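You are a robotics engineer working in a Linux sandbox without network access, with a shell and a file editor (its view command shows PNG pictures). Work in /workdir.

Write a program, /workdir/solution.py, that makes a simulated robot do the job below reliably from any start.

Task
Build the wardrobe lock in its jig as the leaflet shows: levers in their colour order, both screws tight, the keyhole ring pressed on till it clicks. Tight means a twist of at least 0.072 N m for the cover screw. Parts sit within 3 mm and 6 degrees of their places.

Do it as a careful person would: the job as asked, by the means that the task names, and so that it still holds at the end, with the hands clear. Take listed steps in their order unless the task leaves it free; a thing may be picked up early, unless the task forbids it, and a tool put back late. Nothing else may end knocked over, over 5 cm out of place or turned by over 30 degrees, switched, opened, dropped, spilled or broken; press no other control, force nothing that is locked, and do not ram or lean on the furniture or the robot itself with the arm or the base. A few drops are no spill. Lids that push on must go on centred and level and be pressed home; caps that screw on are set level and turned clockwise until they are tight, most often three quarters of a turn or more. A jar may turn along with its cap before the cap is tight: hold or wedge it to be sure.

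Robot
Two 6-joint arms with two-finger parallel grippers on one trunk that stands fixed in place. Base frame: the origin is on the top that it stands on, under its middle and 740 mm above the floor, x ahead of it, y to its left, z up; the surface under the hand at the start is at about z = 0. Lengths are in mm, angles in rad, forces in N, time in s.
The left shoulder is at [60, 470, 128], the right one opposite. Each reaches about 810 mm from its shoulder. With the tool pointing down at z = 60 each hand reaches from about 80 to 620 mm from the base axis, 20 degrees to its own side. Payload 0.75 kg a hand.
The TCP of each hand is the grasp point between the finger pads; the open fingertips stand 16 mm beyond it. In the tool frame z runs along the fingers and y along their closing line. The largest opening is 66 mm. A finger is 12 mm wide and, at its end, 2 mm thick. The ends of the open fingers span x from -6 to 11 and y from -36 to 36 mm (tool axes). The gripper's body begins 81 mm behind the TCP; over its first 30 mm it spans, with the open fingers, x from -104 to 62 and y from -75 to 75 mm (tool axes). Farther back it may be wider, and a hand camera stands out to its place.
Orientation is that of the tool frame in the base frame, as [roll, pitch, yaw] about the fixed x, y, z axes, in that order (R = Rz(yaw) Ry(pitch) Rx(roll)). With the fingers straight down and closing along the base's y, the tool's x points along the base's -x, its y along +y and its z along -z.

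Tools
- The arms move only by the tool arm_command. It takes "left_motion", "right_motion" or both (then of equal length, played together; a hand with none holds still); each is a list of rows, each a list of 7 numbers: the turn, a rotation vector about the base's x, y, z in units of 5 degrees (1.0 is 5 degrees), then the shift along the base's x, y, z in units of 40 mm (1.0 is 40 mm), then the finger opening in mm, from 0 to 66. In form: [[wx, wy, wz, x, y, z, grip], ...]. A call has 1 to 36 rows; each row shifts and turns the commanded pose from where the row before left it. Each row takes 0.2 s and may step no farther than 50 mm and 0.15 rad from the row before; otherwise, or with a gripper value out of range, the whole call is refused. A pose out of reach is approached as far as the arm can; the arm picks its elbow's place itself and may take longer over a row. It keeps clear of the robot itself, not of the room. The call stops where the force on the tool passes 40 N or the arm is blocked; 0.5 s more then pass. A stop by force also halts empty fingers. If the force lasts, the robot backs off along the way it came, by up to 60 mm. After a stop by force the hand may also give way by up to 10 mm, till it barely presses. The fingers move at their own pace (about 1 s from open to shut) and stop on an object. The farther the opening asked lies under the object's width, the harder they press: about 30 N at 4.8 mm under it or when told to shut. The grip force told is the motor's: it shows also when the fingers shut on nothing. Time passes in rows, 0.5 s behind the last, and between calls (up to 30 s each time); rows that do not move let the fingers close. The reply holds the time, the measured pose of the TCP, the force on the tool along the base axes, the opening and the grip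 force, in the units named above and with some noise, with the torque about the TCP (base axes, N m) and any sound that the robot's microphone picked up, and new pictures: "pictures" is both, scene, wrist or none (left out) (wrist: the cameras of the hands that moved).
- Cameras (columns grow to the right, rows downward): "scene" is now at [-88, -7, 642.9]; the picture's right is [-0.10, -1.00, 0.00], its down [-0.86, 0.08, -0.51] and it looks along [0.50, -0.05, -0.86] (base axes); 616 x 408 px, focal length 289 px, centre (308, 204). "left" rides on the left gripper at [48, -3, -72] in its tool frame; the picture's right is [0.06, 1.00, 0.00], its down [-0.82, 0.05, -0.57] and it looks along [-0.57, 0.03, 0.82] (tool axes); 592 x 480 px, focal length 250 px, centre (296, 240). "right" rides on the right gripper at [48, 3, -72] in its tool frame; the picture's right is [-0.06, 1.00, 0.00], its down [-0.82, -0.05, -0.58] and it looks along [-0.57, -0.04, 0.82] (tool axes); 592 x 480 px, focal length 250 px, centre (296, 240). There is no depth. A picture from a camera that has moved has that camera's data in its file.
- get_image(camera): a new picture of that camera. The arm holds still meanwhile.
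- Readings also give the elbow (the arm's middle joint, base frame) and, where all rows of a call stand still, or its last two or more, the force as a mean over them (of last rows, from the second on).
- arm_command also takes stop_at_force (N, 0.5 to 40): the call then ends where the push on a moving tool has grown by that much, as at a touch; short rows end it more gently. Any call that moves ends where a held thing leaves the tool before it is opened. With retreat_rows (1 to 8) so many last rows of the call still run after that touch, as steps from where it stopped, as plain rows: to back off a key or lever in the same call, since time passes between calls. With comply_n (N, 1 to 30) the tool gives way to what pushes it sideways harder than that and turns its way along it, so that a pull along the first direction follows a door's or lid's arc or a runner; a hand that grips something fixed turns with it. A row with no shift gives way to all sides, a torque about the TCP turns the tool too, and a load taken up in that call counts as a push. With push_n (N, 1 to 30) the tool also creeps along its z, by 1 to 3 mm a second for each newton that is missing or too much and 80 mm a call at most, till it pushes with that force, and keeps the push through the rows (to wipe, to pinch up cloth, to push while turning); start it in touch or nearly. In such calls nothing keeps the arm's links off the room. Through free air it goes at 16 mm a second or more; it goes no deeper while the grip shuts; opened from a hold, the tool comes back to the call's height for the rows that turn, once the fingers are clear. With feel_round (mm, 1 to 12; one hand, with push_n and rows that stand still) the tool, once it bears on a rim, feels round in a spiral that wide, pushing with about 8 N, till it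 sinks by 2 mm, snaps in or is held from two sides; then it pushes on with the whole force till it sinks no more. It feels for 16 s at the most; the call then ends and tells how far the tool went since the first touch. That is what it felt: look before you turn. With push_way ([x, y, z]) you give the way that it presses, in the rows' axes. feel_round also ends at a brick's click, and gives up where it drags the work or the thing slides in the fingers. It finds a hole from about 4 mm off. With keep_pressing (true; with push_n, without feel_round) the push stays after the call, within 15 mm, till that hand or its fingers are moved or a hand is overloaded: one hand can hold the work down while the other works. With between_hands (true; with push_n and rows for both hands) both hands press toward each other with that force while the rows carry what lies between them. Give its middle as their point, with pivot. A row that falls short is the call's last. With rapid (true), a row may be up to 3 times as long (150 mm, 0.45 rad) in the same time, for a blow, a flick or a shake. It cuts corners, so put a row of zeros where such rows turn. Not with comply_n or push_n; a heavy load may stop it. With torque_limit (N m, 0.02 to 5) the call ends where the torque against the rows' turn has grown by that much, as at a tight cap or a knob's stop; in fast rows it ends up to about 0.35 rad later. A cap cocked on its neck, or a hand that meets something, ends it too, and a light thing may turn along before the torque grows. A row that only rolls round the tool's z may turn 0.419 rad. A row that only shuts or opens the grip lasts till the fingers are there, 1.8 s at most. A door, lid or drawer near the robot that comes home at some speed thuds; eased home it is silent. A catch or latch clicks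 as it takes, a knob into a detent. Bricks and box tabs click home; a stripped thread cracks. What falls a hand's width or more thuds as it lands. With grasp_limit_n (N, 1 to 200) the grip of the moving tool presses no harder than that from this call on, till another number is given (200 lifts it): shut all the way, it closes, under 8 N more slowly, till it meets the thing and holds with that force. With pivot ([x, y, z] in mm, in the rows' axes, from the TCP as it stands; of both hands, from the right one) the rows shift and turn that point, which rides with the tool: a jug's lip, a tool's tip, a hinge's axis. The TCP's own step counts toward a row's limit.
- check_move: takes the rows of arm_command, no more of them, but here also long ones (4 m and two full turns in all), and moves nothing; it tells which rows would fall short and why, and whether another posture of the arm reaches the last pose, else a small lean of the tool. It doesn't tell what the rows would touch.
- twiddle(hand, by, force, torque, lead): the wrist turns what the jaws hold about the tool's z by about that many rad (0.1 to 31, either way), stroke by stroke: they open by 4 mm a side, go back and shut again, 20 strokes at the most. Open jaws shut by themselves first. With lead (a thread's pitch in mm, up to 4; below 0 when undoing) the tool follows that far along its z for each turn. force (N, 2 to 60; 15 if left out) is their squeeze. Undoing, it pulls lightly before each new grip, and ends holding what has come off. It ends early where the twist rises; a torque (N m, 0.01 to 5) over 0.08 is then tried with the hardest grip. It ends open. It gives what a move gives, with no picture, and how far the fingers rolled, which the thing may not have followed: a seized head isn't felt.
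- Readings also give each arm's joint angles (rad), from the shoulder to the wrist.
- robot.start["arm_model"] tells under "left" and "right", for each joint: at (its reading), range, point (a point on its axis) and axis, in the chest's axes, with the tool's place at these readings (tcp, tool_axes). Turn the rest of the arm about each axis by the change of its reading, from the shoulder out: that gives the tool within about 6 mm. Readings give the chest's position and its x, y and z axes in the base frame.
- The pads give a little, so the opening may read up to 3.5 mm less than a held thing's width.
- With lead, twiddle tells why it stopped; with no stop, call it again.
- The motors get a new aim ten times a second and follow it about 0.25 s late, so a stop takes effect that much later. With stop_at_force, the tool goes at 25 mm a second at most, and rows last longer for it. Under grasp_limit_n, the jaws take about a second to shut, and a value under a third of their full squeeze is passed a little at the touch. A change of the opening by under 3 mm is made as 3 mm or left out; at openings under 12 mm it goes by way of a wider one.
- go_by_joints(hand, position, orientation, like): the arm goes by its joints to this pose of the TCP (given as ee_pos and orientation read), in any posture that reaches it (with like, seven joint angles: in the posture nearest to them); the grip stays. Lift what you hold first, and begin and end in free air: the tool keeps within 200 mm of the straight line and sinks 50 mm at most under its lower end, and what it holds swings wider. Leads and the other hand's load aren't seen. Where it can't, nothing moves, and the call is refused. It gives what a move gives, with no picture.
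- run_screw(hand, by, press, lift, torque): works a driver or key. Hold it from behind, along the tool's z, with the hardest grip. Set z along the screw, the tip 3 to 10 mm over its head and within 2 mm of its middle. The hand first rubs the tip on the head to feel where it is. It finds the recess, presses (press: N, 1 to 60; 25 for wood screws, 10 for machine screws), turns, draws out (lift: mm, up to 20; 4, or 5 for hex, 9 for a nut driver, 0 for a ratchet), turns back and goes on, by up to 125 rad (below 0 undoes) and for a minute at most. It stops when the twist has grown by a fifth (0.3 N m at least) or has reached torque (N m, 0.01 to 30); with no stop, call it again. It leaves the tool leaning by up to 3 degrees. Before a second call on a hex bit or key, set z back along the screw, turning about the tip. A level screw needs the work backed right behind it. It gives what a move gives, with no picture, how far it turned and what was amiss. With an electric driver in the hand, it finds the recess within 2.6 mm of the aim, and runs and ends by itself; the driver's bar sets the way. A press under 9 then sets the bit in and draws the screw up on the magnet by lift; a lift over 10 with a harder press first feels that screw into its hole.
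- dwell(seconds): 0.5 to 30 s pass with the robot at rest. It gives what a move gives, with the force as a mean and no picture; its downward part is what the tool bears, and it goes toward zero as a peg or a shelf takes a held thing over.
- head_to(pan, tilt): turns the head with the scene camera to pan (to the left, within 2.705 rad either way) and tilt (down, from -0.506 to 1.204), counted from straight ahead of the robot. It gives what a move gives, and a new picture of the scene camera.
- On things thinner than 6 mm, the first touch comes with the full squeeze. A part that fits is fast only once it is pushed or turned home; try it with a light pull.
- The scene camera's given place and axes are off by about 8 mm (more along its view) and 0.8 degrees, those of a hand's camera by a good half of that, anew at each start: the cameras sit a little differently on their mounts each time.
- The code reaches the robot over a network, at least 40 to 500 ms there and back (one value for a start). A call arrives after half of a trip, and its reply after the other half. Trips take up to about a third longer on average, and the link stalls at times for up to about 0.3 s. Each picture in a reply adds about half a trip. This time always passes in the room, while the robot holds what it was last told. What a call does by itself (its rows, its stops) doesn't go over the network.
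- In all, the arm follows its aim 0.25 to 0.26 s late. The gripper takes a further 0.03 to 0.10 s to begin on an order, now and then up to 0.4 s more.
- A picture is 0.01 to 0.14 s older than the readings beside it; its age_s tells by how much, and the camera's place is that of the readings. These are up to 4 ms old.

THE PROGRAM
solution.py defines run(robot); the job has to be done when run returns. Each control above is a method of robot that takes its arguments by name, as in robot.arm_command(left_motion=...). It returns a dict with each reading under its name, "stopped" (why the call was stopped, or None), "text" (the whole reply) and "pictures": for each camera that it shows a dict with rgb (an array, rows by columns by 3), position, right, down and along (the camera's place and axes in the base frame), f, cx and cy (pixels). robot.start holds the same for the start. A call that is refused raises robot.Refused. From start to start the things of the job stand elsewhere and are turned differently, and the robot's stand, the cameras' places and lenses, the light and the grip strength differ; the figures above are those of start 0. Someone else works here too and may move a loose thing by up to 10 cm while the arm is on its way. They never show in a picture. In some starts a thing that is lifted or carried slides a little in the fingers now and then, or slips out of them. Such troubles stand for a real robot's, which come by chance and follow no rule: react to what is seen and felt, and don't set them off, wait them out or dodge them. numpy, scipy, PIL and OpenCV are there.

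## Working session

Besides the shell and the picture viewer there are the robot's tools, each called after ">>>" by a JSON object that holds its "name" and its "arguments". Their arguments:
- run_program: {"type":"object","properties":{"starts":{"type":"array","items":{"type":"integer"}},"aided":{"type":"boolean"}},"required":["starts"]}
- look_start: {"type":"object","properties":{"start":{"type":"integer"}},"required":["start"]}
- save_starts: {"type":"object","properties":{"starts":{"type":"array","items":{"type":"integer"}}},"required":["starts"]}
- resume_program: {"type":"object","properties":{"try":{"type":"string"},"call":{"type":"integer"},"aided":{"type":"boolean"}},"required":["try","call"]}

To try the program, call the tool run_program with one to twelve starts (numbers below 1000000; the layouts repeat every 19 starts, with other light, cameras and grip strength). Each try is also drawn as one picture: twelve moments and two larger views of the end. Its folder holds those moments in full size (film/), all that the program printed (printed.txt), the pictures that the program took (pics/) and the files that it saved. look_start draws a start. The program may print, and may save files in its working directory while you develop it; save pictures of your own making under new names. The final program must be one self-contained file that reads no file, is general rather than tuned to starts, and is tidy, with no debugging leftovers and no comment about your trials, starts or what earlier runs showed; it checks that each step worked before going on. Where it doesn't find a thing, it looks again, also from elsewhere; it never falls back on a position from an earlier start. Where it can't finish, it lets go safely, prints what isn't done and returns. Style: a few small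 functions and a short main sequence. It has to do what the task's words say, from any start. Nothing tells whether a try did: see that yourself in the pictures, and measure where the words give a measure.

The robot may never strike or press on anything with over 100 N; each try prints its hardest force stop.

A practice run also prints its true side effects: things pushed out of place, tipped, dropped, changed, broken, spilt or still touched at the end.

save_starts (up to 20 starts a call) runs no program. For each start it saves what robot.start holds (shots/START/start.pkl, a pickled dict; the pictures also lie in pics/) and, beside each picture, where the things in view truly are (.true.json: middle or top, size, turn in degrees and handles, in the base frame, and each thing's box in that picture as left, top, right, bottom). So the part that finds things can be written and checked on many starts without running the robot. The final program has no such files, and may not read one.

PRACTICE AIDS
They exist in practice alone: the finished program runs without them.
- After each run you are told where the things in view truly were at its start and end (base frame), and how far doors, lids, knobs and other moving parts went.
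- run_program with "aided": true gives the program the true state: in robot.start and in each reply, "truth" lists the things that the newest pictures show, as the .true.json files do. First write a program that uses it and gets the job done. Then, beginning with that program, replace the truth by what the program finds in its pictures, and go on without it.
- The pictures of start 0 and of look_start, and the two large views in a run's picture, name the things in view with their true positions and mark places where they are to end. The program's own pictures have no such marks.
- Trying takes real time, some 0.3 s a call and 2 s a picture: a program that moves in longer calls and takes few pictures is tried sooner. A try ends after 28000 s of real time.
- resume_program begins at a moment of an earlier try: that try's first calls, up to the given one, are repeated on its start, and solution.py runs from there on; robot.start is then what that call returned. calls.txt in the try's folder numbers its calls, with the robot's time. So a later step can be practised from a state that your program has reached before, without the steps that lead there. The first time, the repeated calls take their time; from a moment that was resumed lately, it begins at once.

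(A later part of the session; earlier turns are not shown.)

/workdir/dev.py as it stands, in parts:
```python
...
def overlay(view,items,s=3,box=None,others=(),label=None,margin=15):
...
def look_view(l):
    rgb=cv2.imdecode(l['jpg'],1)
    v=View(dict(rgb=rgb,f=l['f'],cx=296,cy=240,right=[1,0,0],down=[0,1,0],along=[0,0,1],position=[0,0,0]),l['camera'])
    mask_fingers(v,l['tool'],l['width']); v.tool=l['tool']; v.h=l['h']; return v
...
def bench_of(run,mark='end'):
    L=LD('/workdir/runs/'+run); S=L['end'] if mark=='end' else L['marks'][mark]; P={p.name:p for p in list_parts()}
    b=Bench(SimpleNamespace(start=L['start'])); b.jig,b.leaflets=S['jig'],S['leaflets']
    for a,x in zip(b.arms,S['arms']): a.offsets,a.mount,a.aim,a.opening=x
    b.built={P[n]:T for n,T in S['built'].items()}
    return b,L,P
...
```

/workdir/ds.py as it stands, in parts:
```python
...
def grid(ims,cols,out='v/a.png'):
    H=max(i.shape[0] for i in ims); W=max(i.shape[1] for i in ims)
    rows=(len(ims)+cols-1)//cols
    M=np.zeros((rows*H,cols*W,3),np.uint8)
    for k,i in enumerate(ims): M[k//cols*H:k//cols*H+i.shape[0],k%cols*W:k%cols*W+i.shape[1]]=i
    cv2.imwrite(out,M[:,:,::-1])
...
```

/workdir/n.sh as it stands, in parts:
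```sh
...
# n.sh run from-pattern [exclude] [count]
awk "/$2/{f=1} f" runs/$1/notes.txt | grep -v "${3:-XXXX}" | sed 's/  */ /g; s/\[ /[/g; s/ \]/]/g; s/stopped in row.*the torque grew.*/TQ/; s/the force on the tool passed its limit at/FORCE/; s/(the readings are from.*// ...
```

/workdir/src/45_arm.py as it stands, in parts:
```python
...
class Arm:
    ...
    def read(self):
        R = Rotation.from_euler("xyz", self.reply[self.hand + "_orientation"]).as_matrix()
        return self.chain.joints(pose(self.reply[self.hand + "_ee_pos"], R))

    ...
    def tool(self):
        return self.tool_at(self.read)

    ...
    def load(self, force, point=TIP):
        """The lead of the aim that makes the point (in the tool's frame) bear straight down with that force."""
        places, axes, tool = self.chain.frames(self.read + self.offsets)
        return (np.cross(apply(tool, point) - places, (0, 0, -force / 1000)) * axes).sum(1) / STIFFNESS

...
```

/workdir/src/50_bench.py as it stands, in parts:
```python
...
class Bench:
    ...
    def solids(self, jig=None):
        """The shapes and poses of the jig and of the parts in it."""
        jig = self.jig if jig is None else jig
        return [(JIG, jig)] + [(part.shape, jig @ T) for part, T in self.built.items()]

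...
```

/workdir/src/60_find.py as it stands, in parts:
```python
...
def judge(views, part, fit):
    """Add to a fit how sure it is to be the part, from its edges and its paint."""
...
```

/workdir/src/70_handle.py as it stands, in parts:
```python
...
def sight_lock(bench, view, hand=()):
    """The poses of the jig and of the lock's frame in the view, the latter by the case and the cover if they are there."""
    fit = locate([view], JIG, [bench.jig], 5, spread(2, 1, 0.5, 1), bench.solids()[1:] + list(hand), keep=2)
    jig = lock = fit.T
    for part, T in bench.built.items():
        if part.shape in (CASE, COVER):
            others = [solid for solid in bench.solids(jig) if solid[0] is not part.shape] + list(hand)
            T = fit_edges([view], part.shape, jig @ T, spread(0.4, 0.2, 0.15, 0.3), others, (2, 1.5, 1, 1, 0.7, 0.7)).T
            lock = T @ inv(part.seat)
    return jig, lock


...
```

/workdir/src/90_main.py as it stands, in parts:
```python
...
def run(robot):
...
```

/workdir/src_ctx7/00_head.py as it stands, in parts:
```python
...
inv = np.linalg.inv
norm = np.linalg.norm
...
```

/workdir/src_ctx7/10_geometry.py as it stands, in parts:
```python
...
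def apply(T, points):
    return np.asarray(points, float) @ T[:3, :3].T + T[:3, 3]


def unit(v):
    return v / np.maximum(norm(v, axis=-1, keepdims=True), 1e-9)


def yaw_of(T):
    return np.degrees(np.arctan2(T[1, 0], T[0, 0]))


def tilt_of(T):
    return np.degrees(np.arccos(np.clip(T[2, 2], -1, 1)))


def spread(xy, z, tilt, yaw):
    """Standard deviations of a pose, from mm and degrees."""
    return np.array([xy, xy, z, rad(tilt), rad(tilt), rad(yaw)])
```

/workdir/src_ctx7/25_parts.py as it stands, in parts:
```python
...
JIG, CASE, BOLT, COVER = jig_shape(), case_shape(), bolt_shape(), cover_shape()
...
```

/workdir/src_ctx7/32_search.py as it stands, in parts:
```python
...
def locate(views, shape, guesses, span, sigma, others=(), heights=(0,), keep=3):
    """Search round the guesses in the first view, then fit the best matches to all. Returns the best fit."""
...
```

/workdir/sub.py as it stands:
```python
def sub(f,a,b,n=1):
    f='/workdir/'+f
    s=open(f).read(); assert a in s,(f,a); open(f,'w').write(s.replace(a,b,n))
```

View /workdir/v/a.png

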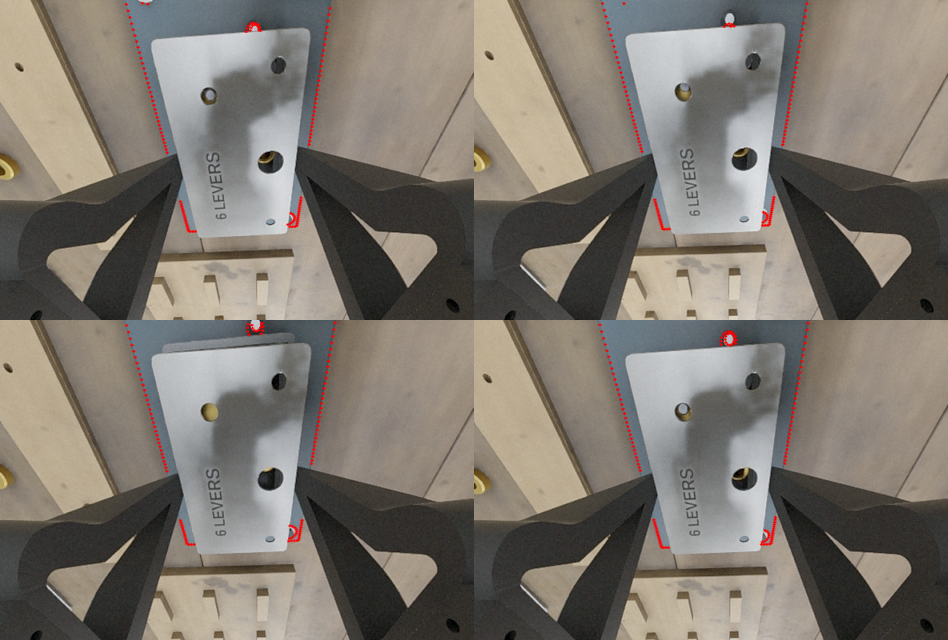

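```bash
cd /workdir && python - <<'E'
from sub import sub
sub('src/70_handle.py','''    fit = locate([view], JIG, [bench.jig], 5, spread(2, 1, 0.5, 1), bench.solids()[1:] + list(hand), keep=2)
    jig = lock = fit.T
''','''    fits = [locate([view], JIG, [bench.jig], span, spread(2, 1, 0.5, 1), bench.solids()[1:] + list(hand), keep=1) for span in (0, 5)]
    jig = lock = max(fits, key=lambda fit: fit.merit - 0.015 * norm((fit.T - bench.jig)[:3, 3])).T
''')
E
cat > t.py <<'E'
from dev import *
import re,os
from multiprocessing import Pool
def one(run):
    out=[]
    try: b,L,P=bench_of(run)
    except Exception as e: return []
    allb=dict(b.built); name=None
    for n in L['notes']:
        m=re.match(r'\d+/(\d+) +inspect (.*?) (False|True|\d)',n)
        if m: name=m[2]
        m=re.match(r'\d+/(\d+) +seated',n)
        if m and name in P:
            part=P[name]; names=list(P)
            b.built={p:T for p,T in allb.items() if names.index(p.name)<names.index(name)}
            view=look_view(L['looks'][int(m[1])])
            jig,lock=sight_lock(b,view); seat=lock@part.seat
            fit=locate([view], part.shape, [seat], 1, spread(0.7, 2, 2, 3), b.solids(jig), np.arange(0, part.entry + 2, 1.5))
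            judge([view],part,fit)
            keys=[part.middle] if part.round else part.keys
            off=apply(fit.T,keys)-apply(seat,keys)
            perp=norm(np.cross(off,unit(apply(seat,keys)-view.eye)),axis=1).max()
            tr=re.search(r'\[\(.*',n)
            out.append((name,'%s %d s%.2f b%.2f perp %.1f z %.1f tilt %.1f yaw %.1f %s'%(run[:3]+run[9:],int(m[1]),fit.score,fit.belief,perp,off[0,2],tilt_of(inv(seat)@fit.T),yaw_of(inv(seat)@fit.T),re.sub(r'\[\(\[\d+, -?\d+,','',tr[0])[:40] if tr else '')))
    return out
runs=[os.path.basename(r) for r in sorted(glob.glob('runs/0[34]*')) if os.path.exists(r+'/notes.txt')]
with Pool(2) as p: R=sum(p.map(one,runs,1),[])
pickle.dump(R,open('v/seat.pkl','wb'))
for name in dict.fromkeys(r[0] for r in R):
    rows=[r[1] for r in R if r[0]==name]
    pe=np.array([float(re.search(r'perp (\S+)',r)[1]) for r in rows]); sc=np.array([float(re.search(r' s(\S+)',r)[1]) for r in rows])
    print(name,len(rows),'perp',np.sort(pe).round(1),'min score',sc.min())
    for r,p_,s in zip(rows,pe,sc):
        if p_>1.3 or s<0.6: print('    ',r)
E
export OMP_NUM_THREADS=1 OPENBLAS_NUM_THREADS=1; time python t.py
```

```text
case 26 perp [0.2 0.2 0.3 0.3 0.3 0.4 0.4 0.5 0.5 0.5 0.5 0.6 0.6 0.6 0.6 0.6 0.6 0.7 0.7 0.7 0.7 0.8 0.9 1.  1.  4. ] min score 0.1
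     0424 27 s0.10 b0.07 perp 0.6 z 0.3 tilt 0.2 yaw -0.2  15], 21, 0)]
     04315 26 s0.17 b0.13 perp 4.0 z 10.3 tilt 0.6 yaw -0.0  25], -91, 25)]
key barrel 25 perp [0.1 0.1 0.1 0.1 0.1 0.2 0.3 0.3 0.3 0.3 0.3 0.3 0.3 0.4 0.4 0.4 0.4 0.4 0.4 0.4 0.4 0.5 0.5 0.6 0.6] min score 0.54
     04718 198 s0.54 b0.54 perp 0.1 z -0.4 tilt 0.4 yaw 0.0  29], 8, 0)]
cover 19 perp [0.4 0.4 0.5 0.5 0.5 0.5 0.5 0.5 0.6 0.6 0.6 0.7 0.8 0.8 1.1 1.2 1.2 1.2 3.7] min score 0.39
     0473 107 s0.39 b0.39 perp 3.7 z 7.5 tilt 0.6 yaw 0.2  43], -88, 13)]
keyhole ring 13 perp [0.1 0.2 0.2 0.3 0.3 0.7 0.7 0.7 0.7 1.1 1.1 1.6 2.1] min score 0.62
     0424 156 s0.79 b0.79 perp 1.6 z 1.1 tilt 0.7 yaw -0.1  39], -65, 0)]
     0427 205 s0.75 b0.75 perp 2.1 z 1.6 tilt 0.7 yaw -0.3  56], -53, 2)]
first screw 25 perp [0.2 0.4 0.5 0.5 0.6 0.6 0.6 0.7 0.8 0.9 0.9 1.1 1.2 1.2 1.2 1.2 1.3 1.3 1.4 1.5 1.6 1.9 2.  2.3 3.2] min score 0.11
     04012 76 s0.73 b0.73 perp 1.9 z -1.7 tilt 0.4 yaw 0.1  37], 68, 2), ([488, -199, 4], -118, 75)
     04215 63 s0.18 b0.18 perp 1.2 z 0.7 tilt 0.1 yaw 0.0  4], 57, 75), ([231, 62, 38], -49, 65)]
     04215 114 s0.42 b0.42 perp 1.2 z 4.0 tilt 0.4 yaw 0.0  4], -171, 75), ([232, 62, 38], -20, 37)
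     04218 58 s0.17 b0.17 perp 0.2 z 2.9 tilt 0.1 yaw -0.0  38], -104, 64), ([336, 53, 4], -155, 75
     0427 73 s0.30 b0.30 perp 1.2 z 0.1 tilt 0.0 yaw 0.0  4], 116, 75), ([237, 12, 38], -47, 65)]
     04310 58 s0.23 b0.23 perp 0.4 z 2.5 tilt 0.4 yaw 0.0  40], 88, 0)]
     0433 70 s0.40 b0.33 perp 2.0 z 4.0 tilt 0.1 yaw 0.0  4], -47, 75), ([235, -29, 40], -8, 0)]
     0433 75 s0.40 b0.40 perp 1.3 z -0.2 tilt 0.2 yaw -0.0  4], -47, 75), ([237, -30, 40], -9, 0)]
     0433 79 s0.44 b0.39 perp 2.3 z 4.7 tilt 0.4 yaw -0.0  4], -47, 75), ([235, -28, 40], -25, 0)]
     0433 84 s0.43 b0.41 perp 0.5 z -0.6 tilt 0.3 yaw -0.0  4], -47, 75), ([236, -31, 40], -27, 0)]
     0434 60 s0.27 b0.19 perp 0.9 z 0.4 tilt 0.1 yaw -0.0  40], -3, 2)]
     0434 77 s0.26 b0.23 perp 1.6 z -0.8 tilt 0.0 yaw 0.0  4], -166, 79), ([179, 80, 19], -1, 180)
     0434 92 s0.21 b0.14 perp 0.5 z 2.8 tilt 0.1 yaw 0.0  42], 22, 26), ([179, 80, 19], -1, 180)]
     0434 108 s0.29 b0.23 perp 1.3 z 4.3 tilt 0.1 yaw -0.0  4], 33, 75), ([179, 80, 19], -1, 180)]
     0434 166 s0.11 b0.11 perp 1.2 z 0.1 tilt 0.0 yaw 0.0  40], -15, 0), ([179, 80, 19], -1, 180)]
     0434 197 s0.53 b0.53 perp 3.2 z 5.3 tilt 0.2 yaw -0.0  39], 4, 75), ([179, 80, 19], -1, 180)]
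     0437 61 s0.24 b0.24 perp 1.5 z 0.8 tilt 0.3 yaw 0.0  4], 116, 75), ([238, -28, 40], 86, 1)]
     0473 136 s0.65 b0.65 perp 1.4 z -0.9 tilt 0.2 yaw 0.0  37], 151, 0)]
second screw 11 perp [0.3 0.6 0.8 0.8 0.9 1.3 1.5 1.5 1.6 1.8 2.1] min score 0.25
     04012 85 s0.25 b0.25 perp 2.1 z 5.6 tilt 0.3 yaw 0.0  15], 99, 71)]
     04012 107 s0.65 b0.65 perp 1.5 z -0.9 tilt 0.1 yaw -0.0  37], 66, 0), ([286, -121, 37], 168, 0)]
     04015 81 s0.44 b0.44 perp 1.3 z -1.0 tilt 0.4 yaw -0.0  37], 11, 0), ([235, -23, 39], -30, 75)]
     0403 100 s0.29 b0.08 perp 0.9 z 2.3 tilt 0.1 yaw -0.0  37], 133, 0), ([173, -97, 4], -134, 75)
     0403 121 s0.36 b0.36 perp 1.6 z -0.1 tilt 0.2 yaw 0.0  37], 133, 0), ([236, -74, 38], -58, 45)
     0423 123 s0.33 b0.33 perp 1.8 z -1.0 tilt 0.1 yaw 0.1  38], 116, 63), ([236, 12, 32], 147, 0)]
     0427 183 s0.43 b0.43 perp 1.5 z -0.6 tilt 0.2 yaw 0.1  38], 90, 66)]
guide sleeve 11 perp [0.1 0.2 0.2 0.3 0.4 0.4 0.4 0.5 0.6 0.7 0.8] min score 0.5
     04218 39 s0.59 b0.50 perp 0.8 z -0.1 tilt 0.4 yaw -0.0  24], -165, 0)]
     0428 45 s0.58 b0.58 perp 0.7 z 0.1 tilt 0.6 yaw 0.0  24], 38, 0)]
     04718 204 s0.50 b0.50 perp 0.1 z -0.1 tilt 0.2 yaw 0.0  24], 120, 0)]
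bolt 7 perp [0.2 0.4 0.4 0.8 0.9 1.2 4.6] min score 0.35
     04418 61 s0.35 b0.35 perp 4.6 z 7.4 tilt 1.4 yaw -0.6  34], -92, 15)]
red lever 3 perp [0.2 0.4 0.7] min score 0.8
white lever 3 perp [0.3 0.3 0.8] min score 0.79
blue lever 3 perp [0.3 0.9 1.6] min score 0.48
     0447 71 s0.48 b0.48 perp 0.9 z -1.5 tilt 0.4 yaw -0.2  24], -98, 0)]
     0447 92 s0.67 b0.00 perp 1.6 z 3.2 tilt 1.5 yaw -0.5  24], -98, 0)]
purple lever 1 perp [0.5] min score 0.71
green lever 1 perp [0.7] min score 0.74
black lever 1 perp [0.4] min score 0.71
real	0m25.869s
user	0m46.660s
sys	0m1.573s
```

```bash
cd /workdir && cat > t2.py <<'E'
from dev import *
import re,os
R=pickle.load(open('v/seat.pkl','rb'))
def test(run,i,name,pic=False):
    b,L,P=bench_of(run); part=P[name]; names=list(P)
    b.built={p:T for p,T in b.built.items() if names.index(p.name)<names.index(name)}
    view=look_view(L['looks'][i]); jig,lock=sight_lock(b,view); seat=lock@part.seat
    fit=locate([view], part.shape, [seat], 1, spread(0.7, 2, 2, 3), b.solids(jig), np.arange(0, part.entry + 2, 1.5))
    judge([view],part,fit)
    if pic: return overlay(view,[(part.shape,fit.T)],300,others=b.solids(jig),margin=25,label='%.2f'%fit.score)
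    return '%.2f/%.2f'%(fit.score,fit.belief)
def rn(r): t=r.split(); return t[0][:3]+'_start'+t[0][3:],int(t[1])
for have,name in (('key barrel','guide sleeve'),('guide sleeve','guide sleeve'),('case','key barrel'),('guide sleeve','red lever'),('cover','keyhole ring'),('case','bolt')):
    print(have,'->',name,[test(*rn(r[1]),name) for r in R if r[0]==have][:14])
grid([test('047_start18',204,'guide sleeve',1),test('047_start18',198,'key barrel',1),test('042_start8',45,'guide sleeve',1),test('042_start7',205,'keyhole ring',1)],4)
E
python t2.py
```

```text
key barrel -> guide sleeve ['0.23/0.18', '0.22/0.22', '0.20/0.16', '0.17/0.14', '0.22/0.15', '0.31/0.27', '0.19/0.17', '0.26/0.26', '0.22/0.21', '0.29/0.29', '0.29/0.27', '0.25/0.20', '0.26/0.23', '0.27/0.27']
guide sleeve -> guide sleeve ['0.84/0.84', '0.59/0.50', '0.79/0.79', '0.84/0.63', '0.85/0.81', '0.58/0.58', '0.67/0.51', '0.81/0.59', '0.50/0.50', '0.62/0.52', '0.76/0.69']
case -> key barrel ['0.18/0.00', '0.23/0.00', '0.19/0.00', '0.18/0.00', '0.21/0.00', '0.20/0.00', '0.22/0.00', '0.19/0.00', '0.21/0.00', '0.06/0.00', '0.20/0.00', '0.23/0.00', '0.24/0.00', '0.20/0.00']
guide sleeve -> red lever ['0.34/0.00', '0.27/0.00', '0.32/0.00', '0.31/0.00', '0.33/0.00', '0.22/0.00', '0.30/0.00', '0.33/0.00', '0.27/0.00', '0.29/0.00', '0.30/0.00']
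cover -> keyhole ring ['0.21/0.06', '0.22/0.07', '0.22/0.19', '0.20/0.03', '0.23/0.06', '0.23/0.14', '0.23/0.01', '0.20/0.04', '0.21/0.17', '0.21/0.07', '0.19/0.11', '0.20/0.05', '0.20/0.14', '0.25/0.05']
case -> bolt ['0.25/0.25', '0.24/0.24', '0.22/0.22', '0.29/0.29', '0.24/0.22', '0.26/0.26', '0.28/0.26', '0.22/0.22', '0.28/0.28', '0.07/0.05', '0.23/0.21', '0.30/0.30', '0.27/0.27', '0.26/0.25']
```

View /workdir/v/a.png

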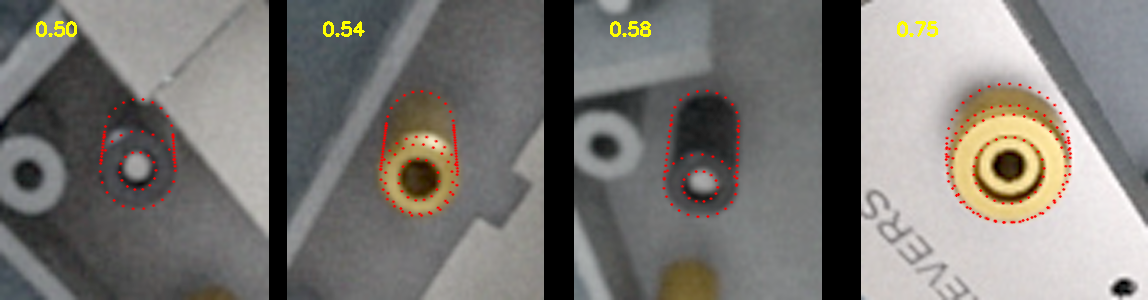

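```bash
cd /workdir && cat src/35_fingers.py src/20_shape.py | sed -n 1,140p; cat > t2.py <<'E'
from dev import *
import re,os
for r in sorted(glob.glob('runs/0[34]*')):
    if not os.path.exists(r+'/notes.txt'): continue
    N=open(r+'/notes.txt').read().split('\n'); name=None; k=0
    for i,n in enumerate(N):
        m=re.match(r'\d+/(\d+) +inspect (.*?) (False|True|\d)',n)
        if m: name=m[2]
        k+=' grip ' in n
        if 'left the tool' in n:
            nxt=[x for x in N[i+1:i+9] if '[([' in x][:1]
            print(r[5:],name,n.split()[0],re.search(r'row \d+',n)[0],'after',N[i-1].split()[1],nxt and re.search(r'\[\(\[.*',nxt[0])[0][:60])
E
python t2.py
```

```text
# ---------------------------------------------------------------- the fingers

# Sections through a finger in the tool's frame: z, x from, x to, y from, y to (y from its pad).
FINGER = np.array([(16, -1.6, 8.2, 0, 1.69), (-30, -18.65, 17.35, 4.77, 21.8),
                   (-46, -25.5, 27, 6.4, 25), (-60, -31.5, 23.5, 8, 24)])


def finger_corners(width):
    """Corners of the sections, by finger and section."""
    corners = np.array([[(x, y + width / 2, z) for x in (x0, x1) for y in (y0, y1)] for z, x0, x1, y0, y1 in FINGER])
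    return np.array([corners, corners * (1, -1, 1)])


def finger_outline(width):
    """Points and tangents of the fingers' outline, as a shape gives them."""
    lines = []
    for tip, root in finger_corners(width)[:, :2]:
        lines += [[tip[0] + (tip[0] - root[0]) * k for k in (-0.04, -1.3)], [root[3], tip[3] + (root[3] - tip[3]) * 0.04]]
    ends = [sample_line(tip[[2, 0]] + (tip[[0, 2]] - tip[[2, 0]]) * 0.15, 0.9) for tip in finger_corners(width)[:, 0]]
    return (np.vstack(part) for part in zip(*[sample_line(line, 2) for line in lines], *ends))


def find_mount(picture, mount, width):
    """Correct the camera's pose in the tool's frame by the fingers' outline in its picture."""
    view = View(picture, mount)
    points, tangents = finger_outline(width)
    grey = np.log(cv2.GaussianBlur(view.rgb.astype("f4").mean(2), (0, 0), 1.5) + 0.3 * view.level)
    dx, dy = cv2.Sobel(grey, cv2.CV_32F, 1, 0), cv2.Sobel(grey, cv2.CV_32F, 0, 1)
    pixels = view.project(points)
    normals = unit(view.project(points + tangents) - pixels)[:, ::-1] * (1, -1)
    middles = view.project(finger_corners(width)[:, :2].mean((1, 2)))[(points[:, 1] < 0).astype(int)]
    normals *= np.sign(((pixels - middles) * normals).sum(1))[:, None]
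    moves = lattice(14, 1, np.arange(-14, 15))
    pixels = view.project(points[::2] + moves[:, None])
    brighter = view.sample(dx, pixels) * normals[::2, 0] + view.sample(dy, pixels) * normals[::2, 1]
    T = pose(moves[np.tanh(brighter).mean(1).argmax()])
    outline = SimpleNamespace(edges=lambda eye: (points, tangents), hides=lambda p, eye: np.zeros(len(p), bool))
    fit = fit_edges([view], outline, T, spread(4, 4, 0.4, 0.4), reaches=(4, 3, 2, 2, 1.5, 1, 1, 0.8, 0.8))
    return inv(fit.T) @ mount, fit.score


def mask_fingers(view, tool, width):
    for finger in apply(tool, finger_corners(width)):
        for piece in zip(finger, finger[1:]):
            cv2.fillConvexPoly(view.free, cv2.convexHull(np.int32(view.project(np.vstack(piece)).round())), 0)
    view.free = cv2.erode(view.free, np.ones((7, 7)))


def finger_points(width):
    """Points all through the lowest 28 mm of both fingers."""
    z, a, b = (v.reshape(-1, 1) for v in np.meshgrid([0, 2, 4, 7, 10, 14, 20, 28], np.linspace(0, 1, 7), [0, 0.5, 1]))
    z, x0, x1, y0, y1 = (FINGER[0] + (FINGER[1] - FINGER[0]) * z / 46).T
    points = np.c_[x0 + (x1 - x0) * a[:, 0], width / 2 + y0 + (y1 - y0) * b[:, 0], z]
    return np.vstack([points, points * (1, -1, 1)])


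# ---------------------------------------------------------------- shapes

def arc(x, y, r, a0=0, a1=360):
    a = rad(np.linspace(a0, a1, int(abs(a1 - a0) / 22.5) + 1))
    return [(x + r * c, y + r * s) for c, s in zip(np.cos(a), np.sin(a))]


def box(x0, x1, y0, y1, r=0):
    if not r:
        return [(x0, y0), (x1, y0), (x1, y1), (x0, y1)]
    return (arc(x1 - r, y0 + r, r, -90, 0) + arc(x1 - r, y1 - r, r, 0, 90)
            + arc(x0 + r, y1 - r, r, 90, 180) + arc(x0 + r, y0 + r, r, 180, 270))


def loop(outline, z):
    return [(x, y, z) for x, y in list(outline) + [outline[0]]]


def sample_line(line, step):
    """Points along a polyline, with their tangents."""
    line = np.array(line, float)
    legs = np.diff(line, axis=0)
    ends = np.cumsum(norm(legs, axis=1))
    count = max(1, int(ends[-1] / step + 0.37))
    at = (np.arange(count) + 0.47) * ends[-1] / count
    leg = np.searchsorted(ends, at)
    along = unit(legs)[leg]
    return line[leg + 1] - along * (ends[leg] - at)[:, None], along


class Shape:
    """A rigid thing's edges, and its solid as a height field to tell what it hides.

    slabs: (z0, z1, outline, *holes). lathes: (x, y, bore, [(radius, z), ...]) from the foot
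    up. lines: further edges as polylines. Foot edges are left out unless feet is set.
    """

    def __init__(self, slabs=(), lathes=(), lines=(), step=1.5, feet=True, cell=0.25):
        self.slabs, self.lathes, self.step, self.cell = slabs, lathes, step, cell
        lines = list(lines)
        for z0, z1, *outlines in slabs:
            lines += [loop(o, z) for o in outlines for z in ((z0, z1) if feet else (z1,))]
        samples = [sample_line(line, step) for line in lines]
        for x, y, bore, profile in lathes:
            for r, z in [profile[0], profile[-1]] + [(bore, profile[-1][1])] * bool(bore):
                a = np.linspace(0, 2 * np.pi, int(r * 3.1) + 6, endpoint=False)
                c, s, o = np.cos(a), np.sin(a), np.zeros_like(a)
                samples.append((np.c_[x + r * c, y + r * s, z + o], np.c_[-s, c, o]))
        self.points, self.tangents = (np.vstack(part) for part in zip(*samples))

    def edges(self, eye):
        """Edge points and tangents seen from eye, with the outlines of the round parts."""
        samples = [(self.points, self.tangents)]
        for x, y, _, profile in self.lathes:
            to_eye = eye[:2] - (x, y)
            for (r0, z0), (r1, z1) in zip(profile, profile[1:]):
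                if z1 - z0 < 1.4:
                    continue
                cosine = (r0 + (r1 - r0) * (eye[2] - z0) / (z1 - z0)) / max(norm(to_eye), 1e-6)
                for side in (-1, 1) if abs(cosine) < 0.9 else ():
                    a = np.arctan2(to_eye[1], to_eye[0]) + side * np.arccos(cosine)
                    ends = [(x + r * np.cos(a), y + r * np.sin(a), z) for r, z in ((r0, z0), (r1, z1))]
                    samples.append(sample_line(ends, min(self.step, 1.5)))
        return (np.vstack(part) for part in zip(*samples))

    @cached_property
    def solid(self):
        corners = [self.points] + [[(x + k * r, y + k * r, z) for r, z in profile for k in (-1, 1)]
                                   for x, y, _, profile in self.lathes]
        low, high = np.vstack(corners).min(0) - 1, np.vstack(corners).max(0) + 1
        size = ((high - low)[1::-1] / self.cell).astype(int) + 2
        top, bottom = np.full(size, -1e3, "f4"), np.full(size, 1e3, "f4")
        slabs = list(self.slabs)
        for x, y, bore, profile in self.lathes:
            for (r0, z0), (r1, z1) in zip(profile, profile[1:]):
                slabs.append((z0, z1, arc(x, y, min(r0, r1)), *[arc(x, y, bore)] * bool(bore)))
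        for z0, z1, *outlines in slabs:
            mask = np.zeros(size, "u1")
            cv2.fillPoly(mask, [np.int32(np.round((np.array(o) - low[:2]) / self.cell)) for o in outlines], 1)
            mask = (cv2.erode(mask, np.ones((3, 3))) > 0) & (z1 > z0)
            top[mask], bottom[mask] = np.maximum(top[mask], z1), np.minimum(bottom[mask], z0)
        return low, high, top, bottom
030_start4 None 605/10 row 3 after wait []Traceback (most recent call last):
  File "/workdir/t2.py", line 12, in <module>
    print(r[5:],name,n.split()[0],re.search(r'row \d+',n)[0],'after',N[i-1].split()[1],nxt and re.search(r'\[\(\[.*',nxt[0])[0][:60])
                                  ~~~~~~~~~~~~~~~~~~~~~~~^^^
TypeError: 'NoneType' object is not subscriptable
```

```bash
cd /workdir && sed -i "s/re.search(r'row \\\\d+',n)\[0\]/(re.search(r'row \\\\d+',n) or ['-'])[0]/" t2.py && python t2.py; grep -c " grip " runs/04*/notes.txt | tr '\n' ' ' | sed 's/runs\///g; s/\/notes.txt//g'; sed -n '/def hides/,$p' src/20_shape.py
```

```text
030_start4 None 605/10 row 3 after wait []
030_start4 None 605/10 - after !! []
031_start4 None 680/10 row 6 after settle []
034_start4 None 675/11 row 4 after 5 [([459, -214, 14], -35, 90, [-13, 41])]
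040_start12 second screw 304/83 row 6 after miss [([352, -147, 15], 99, 71)]
040_start15 first screw 231/61 row 4 after grip []
042_start15 first screw 426/113 row 1 after lower [([346, 106, 4], -171, 75), ([232, 62, 38], -20, 37)]
042_start4 case 76/25 row 1 after grip [([79, -140, 15], 21, 0)]
042_start7 cover 163/44 row 9 after miss [([253, -30, 34], -87, 0)]
042_start7 cover 165/45 row 1 after held [([253, -30, 34], -87, 0)]
043_start15 case 74/24 row 8 after grip [([316, 9, 25], -91, 25)]
043_start18 cover 141/38 row 10 after grip [([313, 6, 12], -90, 23)]
043_start3 cover 168/52 row 5 after grip [([361, -190, 20], -96, 14)]
043_start3 first screw 252/77 row 8 after miss [([462, -295, 4], -47, 75), ([235, -28, 40], -25, 0)]
043_start4 cover 149/41 row 5 after miss [([205, 20, 34], -91, 0)]
043_start4 first screw 423/106 row 7 after miss [([137, 5, 4], 33, 75), ([179, 80, 19], -1, 180)]
047_start3 cover 484/106 row 7 after miss [([246, -28, 43], -88, 13)]
047_start7 case 71/24 row 5 after grip [([157, -215, 22], -4, 8)]
040_start12:8 040_start15:9 040_start2:6 040_start3:8 040_start4:8 040_start9:8 041_start15:4 041_start3:4 041_start4:4 041_start7:0 041_start9:0 042_start15:10 042_start18:10 042_start3:8 042_start4:9 042_start7:12 042_start8:8 043_start10:5 043_start15:1 043_start18:3 043_start3:7 043_start4:13 043_start7:10 044_start18:3 044_start3:6 044_start7:8 045_start3:0 045_start8:0 046_start3:0 047_start18:7 047_start3:18 047_start4:4 047_start7:6     def hides(self, points, eye):
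        """Which of the points (in this shape's frame) the solid hides from eye."""
        low, high, top, bottom = self.solid
        ray = eye - points
        ray[np.abs(ray) < 1e-9] = 1e-9
        a, b = (low - points) / ray, (high - points) / ray
        near = np.minimum(a, b).max(1).clip(0, 1)
        far = np.maximum(a, b).min(1).clip(0, 1)
        hidden = np.zeros(len(points), bool)
        crossing = far > near
        t = near[crossing, None] + (far - near)[crossing, None] * np.linspace(0.02, 1, 40) ** 1.5
        p = points[crossing, None] + ray[crossing, None] * t[..., None]
        cell = ((p[..., :2] - low[:2]) / self.cell + 0.5).astype(int)
        i, j = cell[..., 1], cell[..., 0]
        hidden[crossing] = ((p[..., 2] < top[i, j] - 0.1) & (p[..., 2] > bottom[i, j] + 0.1)).any(1)
        return hidden
```

```bash
cd /workdir && cat > t2.py <<'E'
from dev import *
import re,os
H={}
for r in sorted(glob.glob('runs/0[34]*')):
    if not os.path.exists(r+'/notes.txt'): continue
    N=open(r+'/notes.txt').read().split('\n'); name=None
    s=[float(n.split()[-1]) for n in N if ' spun' in n and re.match(r'-?[\d.]+$',n.split()[-1])]
    if len(s)>=7: print(r[5:],'spun',np.mean(s[:5]).round(3),np.mean(s[7:12]).round(3) if len(s)>11 else '',end=' | ')
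    for n in N:
        m=re.match(r'\d+/(\d+) +inspect (.*?) (False|True|\d)',n)
        if m: name=m[2].split()[-1]; fallen=m[3]=='True'
        m=re.match(r'\d+/(\d+) +hover (\S+)',n)
        if m and name and not fallen: H.setdefault(name,[]).append(float(m[2]))
print()
for k,v in H.items(): print(k,len(v),np.sort(v)[:9],np.median(v))
E
python t2.py; grep -n "def depth" -A14 src/*.py
```

```text
042_start3 spun -0.006  | 042_start4 spun -0.006  | 042_start7 spun 0.002  | 042_start8 spun 0.018 -0.024 | 047_start3 spun 0.094 0.056 | 
case 26 [0.77 0.77 0.77 0.77 0.79 0.8  0.8  0.81 0.81] 0.825
barrel 23 [0.7  0.71 0.73 0.73 0.73 0.73 0.73 0.74 0.74] 0.77
cover 18 [0.84 0.85 0.86 0.87 0.87 0.87 0.88 0.88 0.88] 0.885
ring 16 [0.56 0.62 0.62 0.65 0.69 0.69 0.7  0.7  0.71] 0.705
screw 122 [0.06 0.1  0.28 0.34 0.39 0.39 0.39 0.4  0.4 ] 0.65
screwdriver 13 [0.61 0.62 0.62 0.63 0.64 0.65 0.65 0.65 0.66] 0.65
sleeve 13 [0.19 0.54 0.76 0.77 0.77 0.78 0.79 0.81 0.82] 0.79
bolt 9 [0.71 0.72 0.73 0.73 0.74 0.76 0.76 0.78 0.84] 0.74
lever 11 [0.72 0.73 0.75 0.77 0.78 0.8  0.8  0.82 0.83] 0.8
src/20_shape.py:90:    def depth(self, points):
src/20_shape.py-91-        """How far the deepest of the points (in this shape's frame) lies under the solid's top."""
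src/20_shape.py-92-        cell = ((points[:, :2] - self.solid[0][:2]) / self.cell + 0.5).astype(int)
src/20_shape.py-93-        inside = ((cell >= 0) & (cell < self.roof.shape[::-1])).all(1)
src/20_shape.py-94-        return np.max(self.roof[cell[inside, 1], cell[inside, 0]] - points[inside, 2], initial=-1e3)
src/20_shape.py-95-
src/20_shape.py-96-    def hides(self, points, eye):
src/20_shape.py-97-        """Which of the points (in this shape's frame) the solid hides from eye."""
src/20_shape.py-98-        low, high, top, bottom = self.solid
src/20_shape.py-99-        ray = eye - points
src/20_shape.py-100-        ray[np.abs(ray) < 1e-9] = 1e-9
src/20_shape.py-101-        a, b = (low - points) / ray, (high - points) / ray
src/20_shape.py-102-        near = np.minimum(a, b).max(1).clip(0, 1)
src/20_shape.py-103-        far = np.maximum(a, b).min(1).clip(0, 1)
src/20_shape.py-104-        hidden = np.zeros(len(points), bool)
```

```bash
cd /workdir && cat > t2.py <<'E'
from dev import *
import re,os
for r in sorted(glob.glob('runs/04[02347]*')):
    try: b,L,P=bench_of(r[5:]); M=L['moves']
    except Exception: continue
    out=r[5:]
    for a in b.arms:
        X=[];Y=[]
        for m in M:
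            if m[1]==a.hand and m[7]>12 and m[8]<3:
                Y.append(a.chain.tool(m[4])[:3,2]@m[6])
        if len(Y)>30: out+='  %s n%d %s'%(a.hand,len(Y),np.percentile(Y,[3,16,50,84,97]))
    print(out)
b,L,P=bench_of('047_start3')
for m in L['moves']:
    if 680<=m[0]<=702 or 768<=m[0]<=788 or 878<=m[0]<=897: print(m[0],'%.2f'%m[6][2],'%.0f'%m[5][2],end=' | ')
E
python t2.py; grep spun runs/042_start3/notes.txt | head -3
```

```text
040_start12  right n106 [-0.08 -0.04 -0.01  0.03  0.07]  left n75 [-0.07 -0.04 -0.01  0.03  0.05]
040_start15  right n80 [-0.06 -0.03  0.01  0.06  0.09]  left n86 [-0.07 -0.04 -0.01  0.03  0.06]
040_start2  right n139 [-0.07 -0.04 -0.    0.03  0.09]  left n31 [-0.05 -0.02  0.02  0.05  0.07]
040_start3  right n216 [-0.06 -0.03 -0.    0.03  0.06]  left n145 [-0.06 -0.03  0.    0.04  0.06]
040_start4  right n116 [-0.05 -0.02  0.01  0.04  0.07]  left n83 [-0.07 -0.03  0.01  0.04  0.07]
040_start9  right n86 [-0.07 -0.04 -0.    0.03  0.06]  left n39 [-0.06 -0.03 -0.01  0.02  0.03]
042_start15  right n177 [-0.08 -0.05 -0.    0.04  0.08]  left n195 [-0.14 -0.05 -0.    0.03  0.06]
042_start18  right n111 [-0.07 -0.04  0.    0.03  0.06]  left n133 [-0.09 -0.04 -0.    0.02  0.06]
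042_start3  right n160 [-0.05 -0.04  0.    0.03  0.05]  left n159 [-0.07 -0.05 -0.02  0.02  0.06]
042_start4  right n187 [-0.06 -0.02  0.01  0.04  0.07]  left n125 [-0.06 -0.04  0.01  0.04  0.06]
042_start7  right n195 [-0.07 -0.04  0.    0.04  0.06]  left n73 [-0.05 -0.04  0.    0.03  0.05]
042_start8  right n203 [-0.05 -0.02  0.02  0.06  0.09]  left n61 [-0.07 -0.04 -0.    0.03  0.05]
043_start10  right n35 [-0.05 -0.03 -0.01  0.02  0.07]  left n121 [-0.09 -0.03  0.    0.04  0.1 ]
043_start15  right n65 [-0.06 -0.04 -0.    0.04  0.08]  left n52 [-0.05 -0.04 -0.    0.03  0.05]
043_start18  right n59 [-0.07 -0.03 -0.01  0.02  0.06]  left n86 [-0.22 -0.03  0.    0.03  0.06]
043_start3  right n82 [-0.05 -0.03 -0.    0.02  0.04]  left n42 [-0.07 -0.03 -0.01  0.02  0.04]
043_start4  right n89 [-0.07 -0.02  0.01  0.04  0.07]  left n182 [-0.06 -0.04 -0.01  0.04  0.06]
043_start7  right n111 [-0.08 -0.05 -0.    0.03  0.05]  left n55 [-0.12 -0.04 -0.    0.03  0.05]
044_start18  right n79 [-0.05 -0.03  0.01  0.03  0.05]  left n59 [-0.06 -0.04 -0.01  0.03  0.06]
044_start3  right n125 [-0.05 -0.03 -0.    0.02  0.05]  left n95 [-0.07 -0.03 -0.    0.03  0.06]
044_start7  right n92 [-0.06 -0.03  0.    0.03  0.06]  left n119 [-0.06 -0.03  0.01  0.04  0.06]
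047_start18  right n153 [-0.07 -0.04  0.    0.03  0.06]  left n262 [-0.06 -0.03 -0.    0.03  0.06]
047_start3  right n218 [-0.06 -0.03  0.    0.04  0.1 ]  left n178 [-0.05 -0.03  0.01  0.03  0.05]
047_start4  right n68 [-0.08 -0.04  0.    0.03  0.05]  left n66 [-0.07 -0.03 -0.    0.04  0.06]
047_start7  right n110 [-0.05 -0.03  0.    0.06  0.19]  left n64 [-0.13 -0.05  0.    0.03  0.05]
680 0.01 6 | 681 -0.01 6 | 682 0.07 -1 | 683 0.03 -1 | 685 0.10 1 | 686 -0.01 1 | 687 0.00 -8 | 690 0.01 5 | 691 -0.03 5 | 692 0.03 5 | 693 -0.01 6 | 694 0.01 4 | 695 -0.03 6 | 696 0.05 -1 | 697 0.00 4 | 699 0.15 1 | 700 -0.05 3 | 701 -0.01 -8 | 768 0.02 6 | 769 -0.02 5 | 770 0.05 5 | 771 0.01 5 | 772 -0.01 -1 | 773 -0.03 1 | 775 0.06 1 | 776 0.02 1 | 777 -0.04 -8 | 780 0.02 6 | 781 0.02 5 | 782 0.02 4 | 783 0.04 5 | 784 0.05 2 | 785 -0.01 0 | 787 0.08 -0 | 788 -0.01 2 | 878 0.04 9 | 880 0.02 11 | 881 -0.01 11 | 882 0.02 11 | 883 0.04 13 | 884 0.09 9 | 885 0.14 -9 | 886 0.17 -2 | 887 0.14 -2 | 888 0.14 -3 | 889 0.11 -3 | 890 0.17 -2 | 891 0.24 -9 | 892 0.23 -10 | 893 0.19 -9 | 894 0.26 -8 | 895 0.20 -9 | 896 0.22 -9 | 897 -0.08 16 | 333/87   spun -0.14 7.90 [ 0.2 -0.7 -0.1] 7.90 [-0.4  0.   2.7] 19.39 -0.12
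346/88   spun 2.65 7.90 [0.2 0.3 3.2] 7.90 [ 0.1 -1.5  7.3] -153.61 0.09
359/89   spun 0.57 7.80 [ 0.  -1.7  0.6] 7.90 [ 1.2 -1.9  3.7] -153.87 0.05
```

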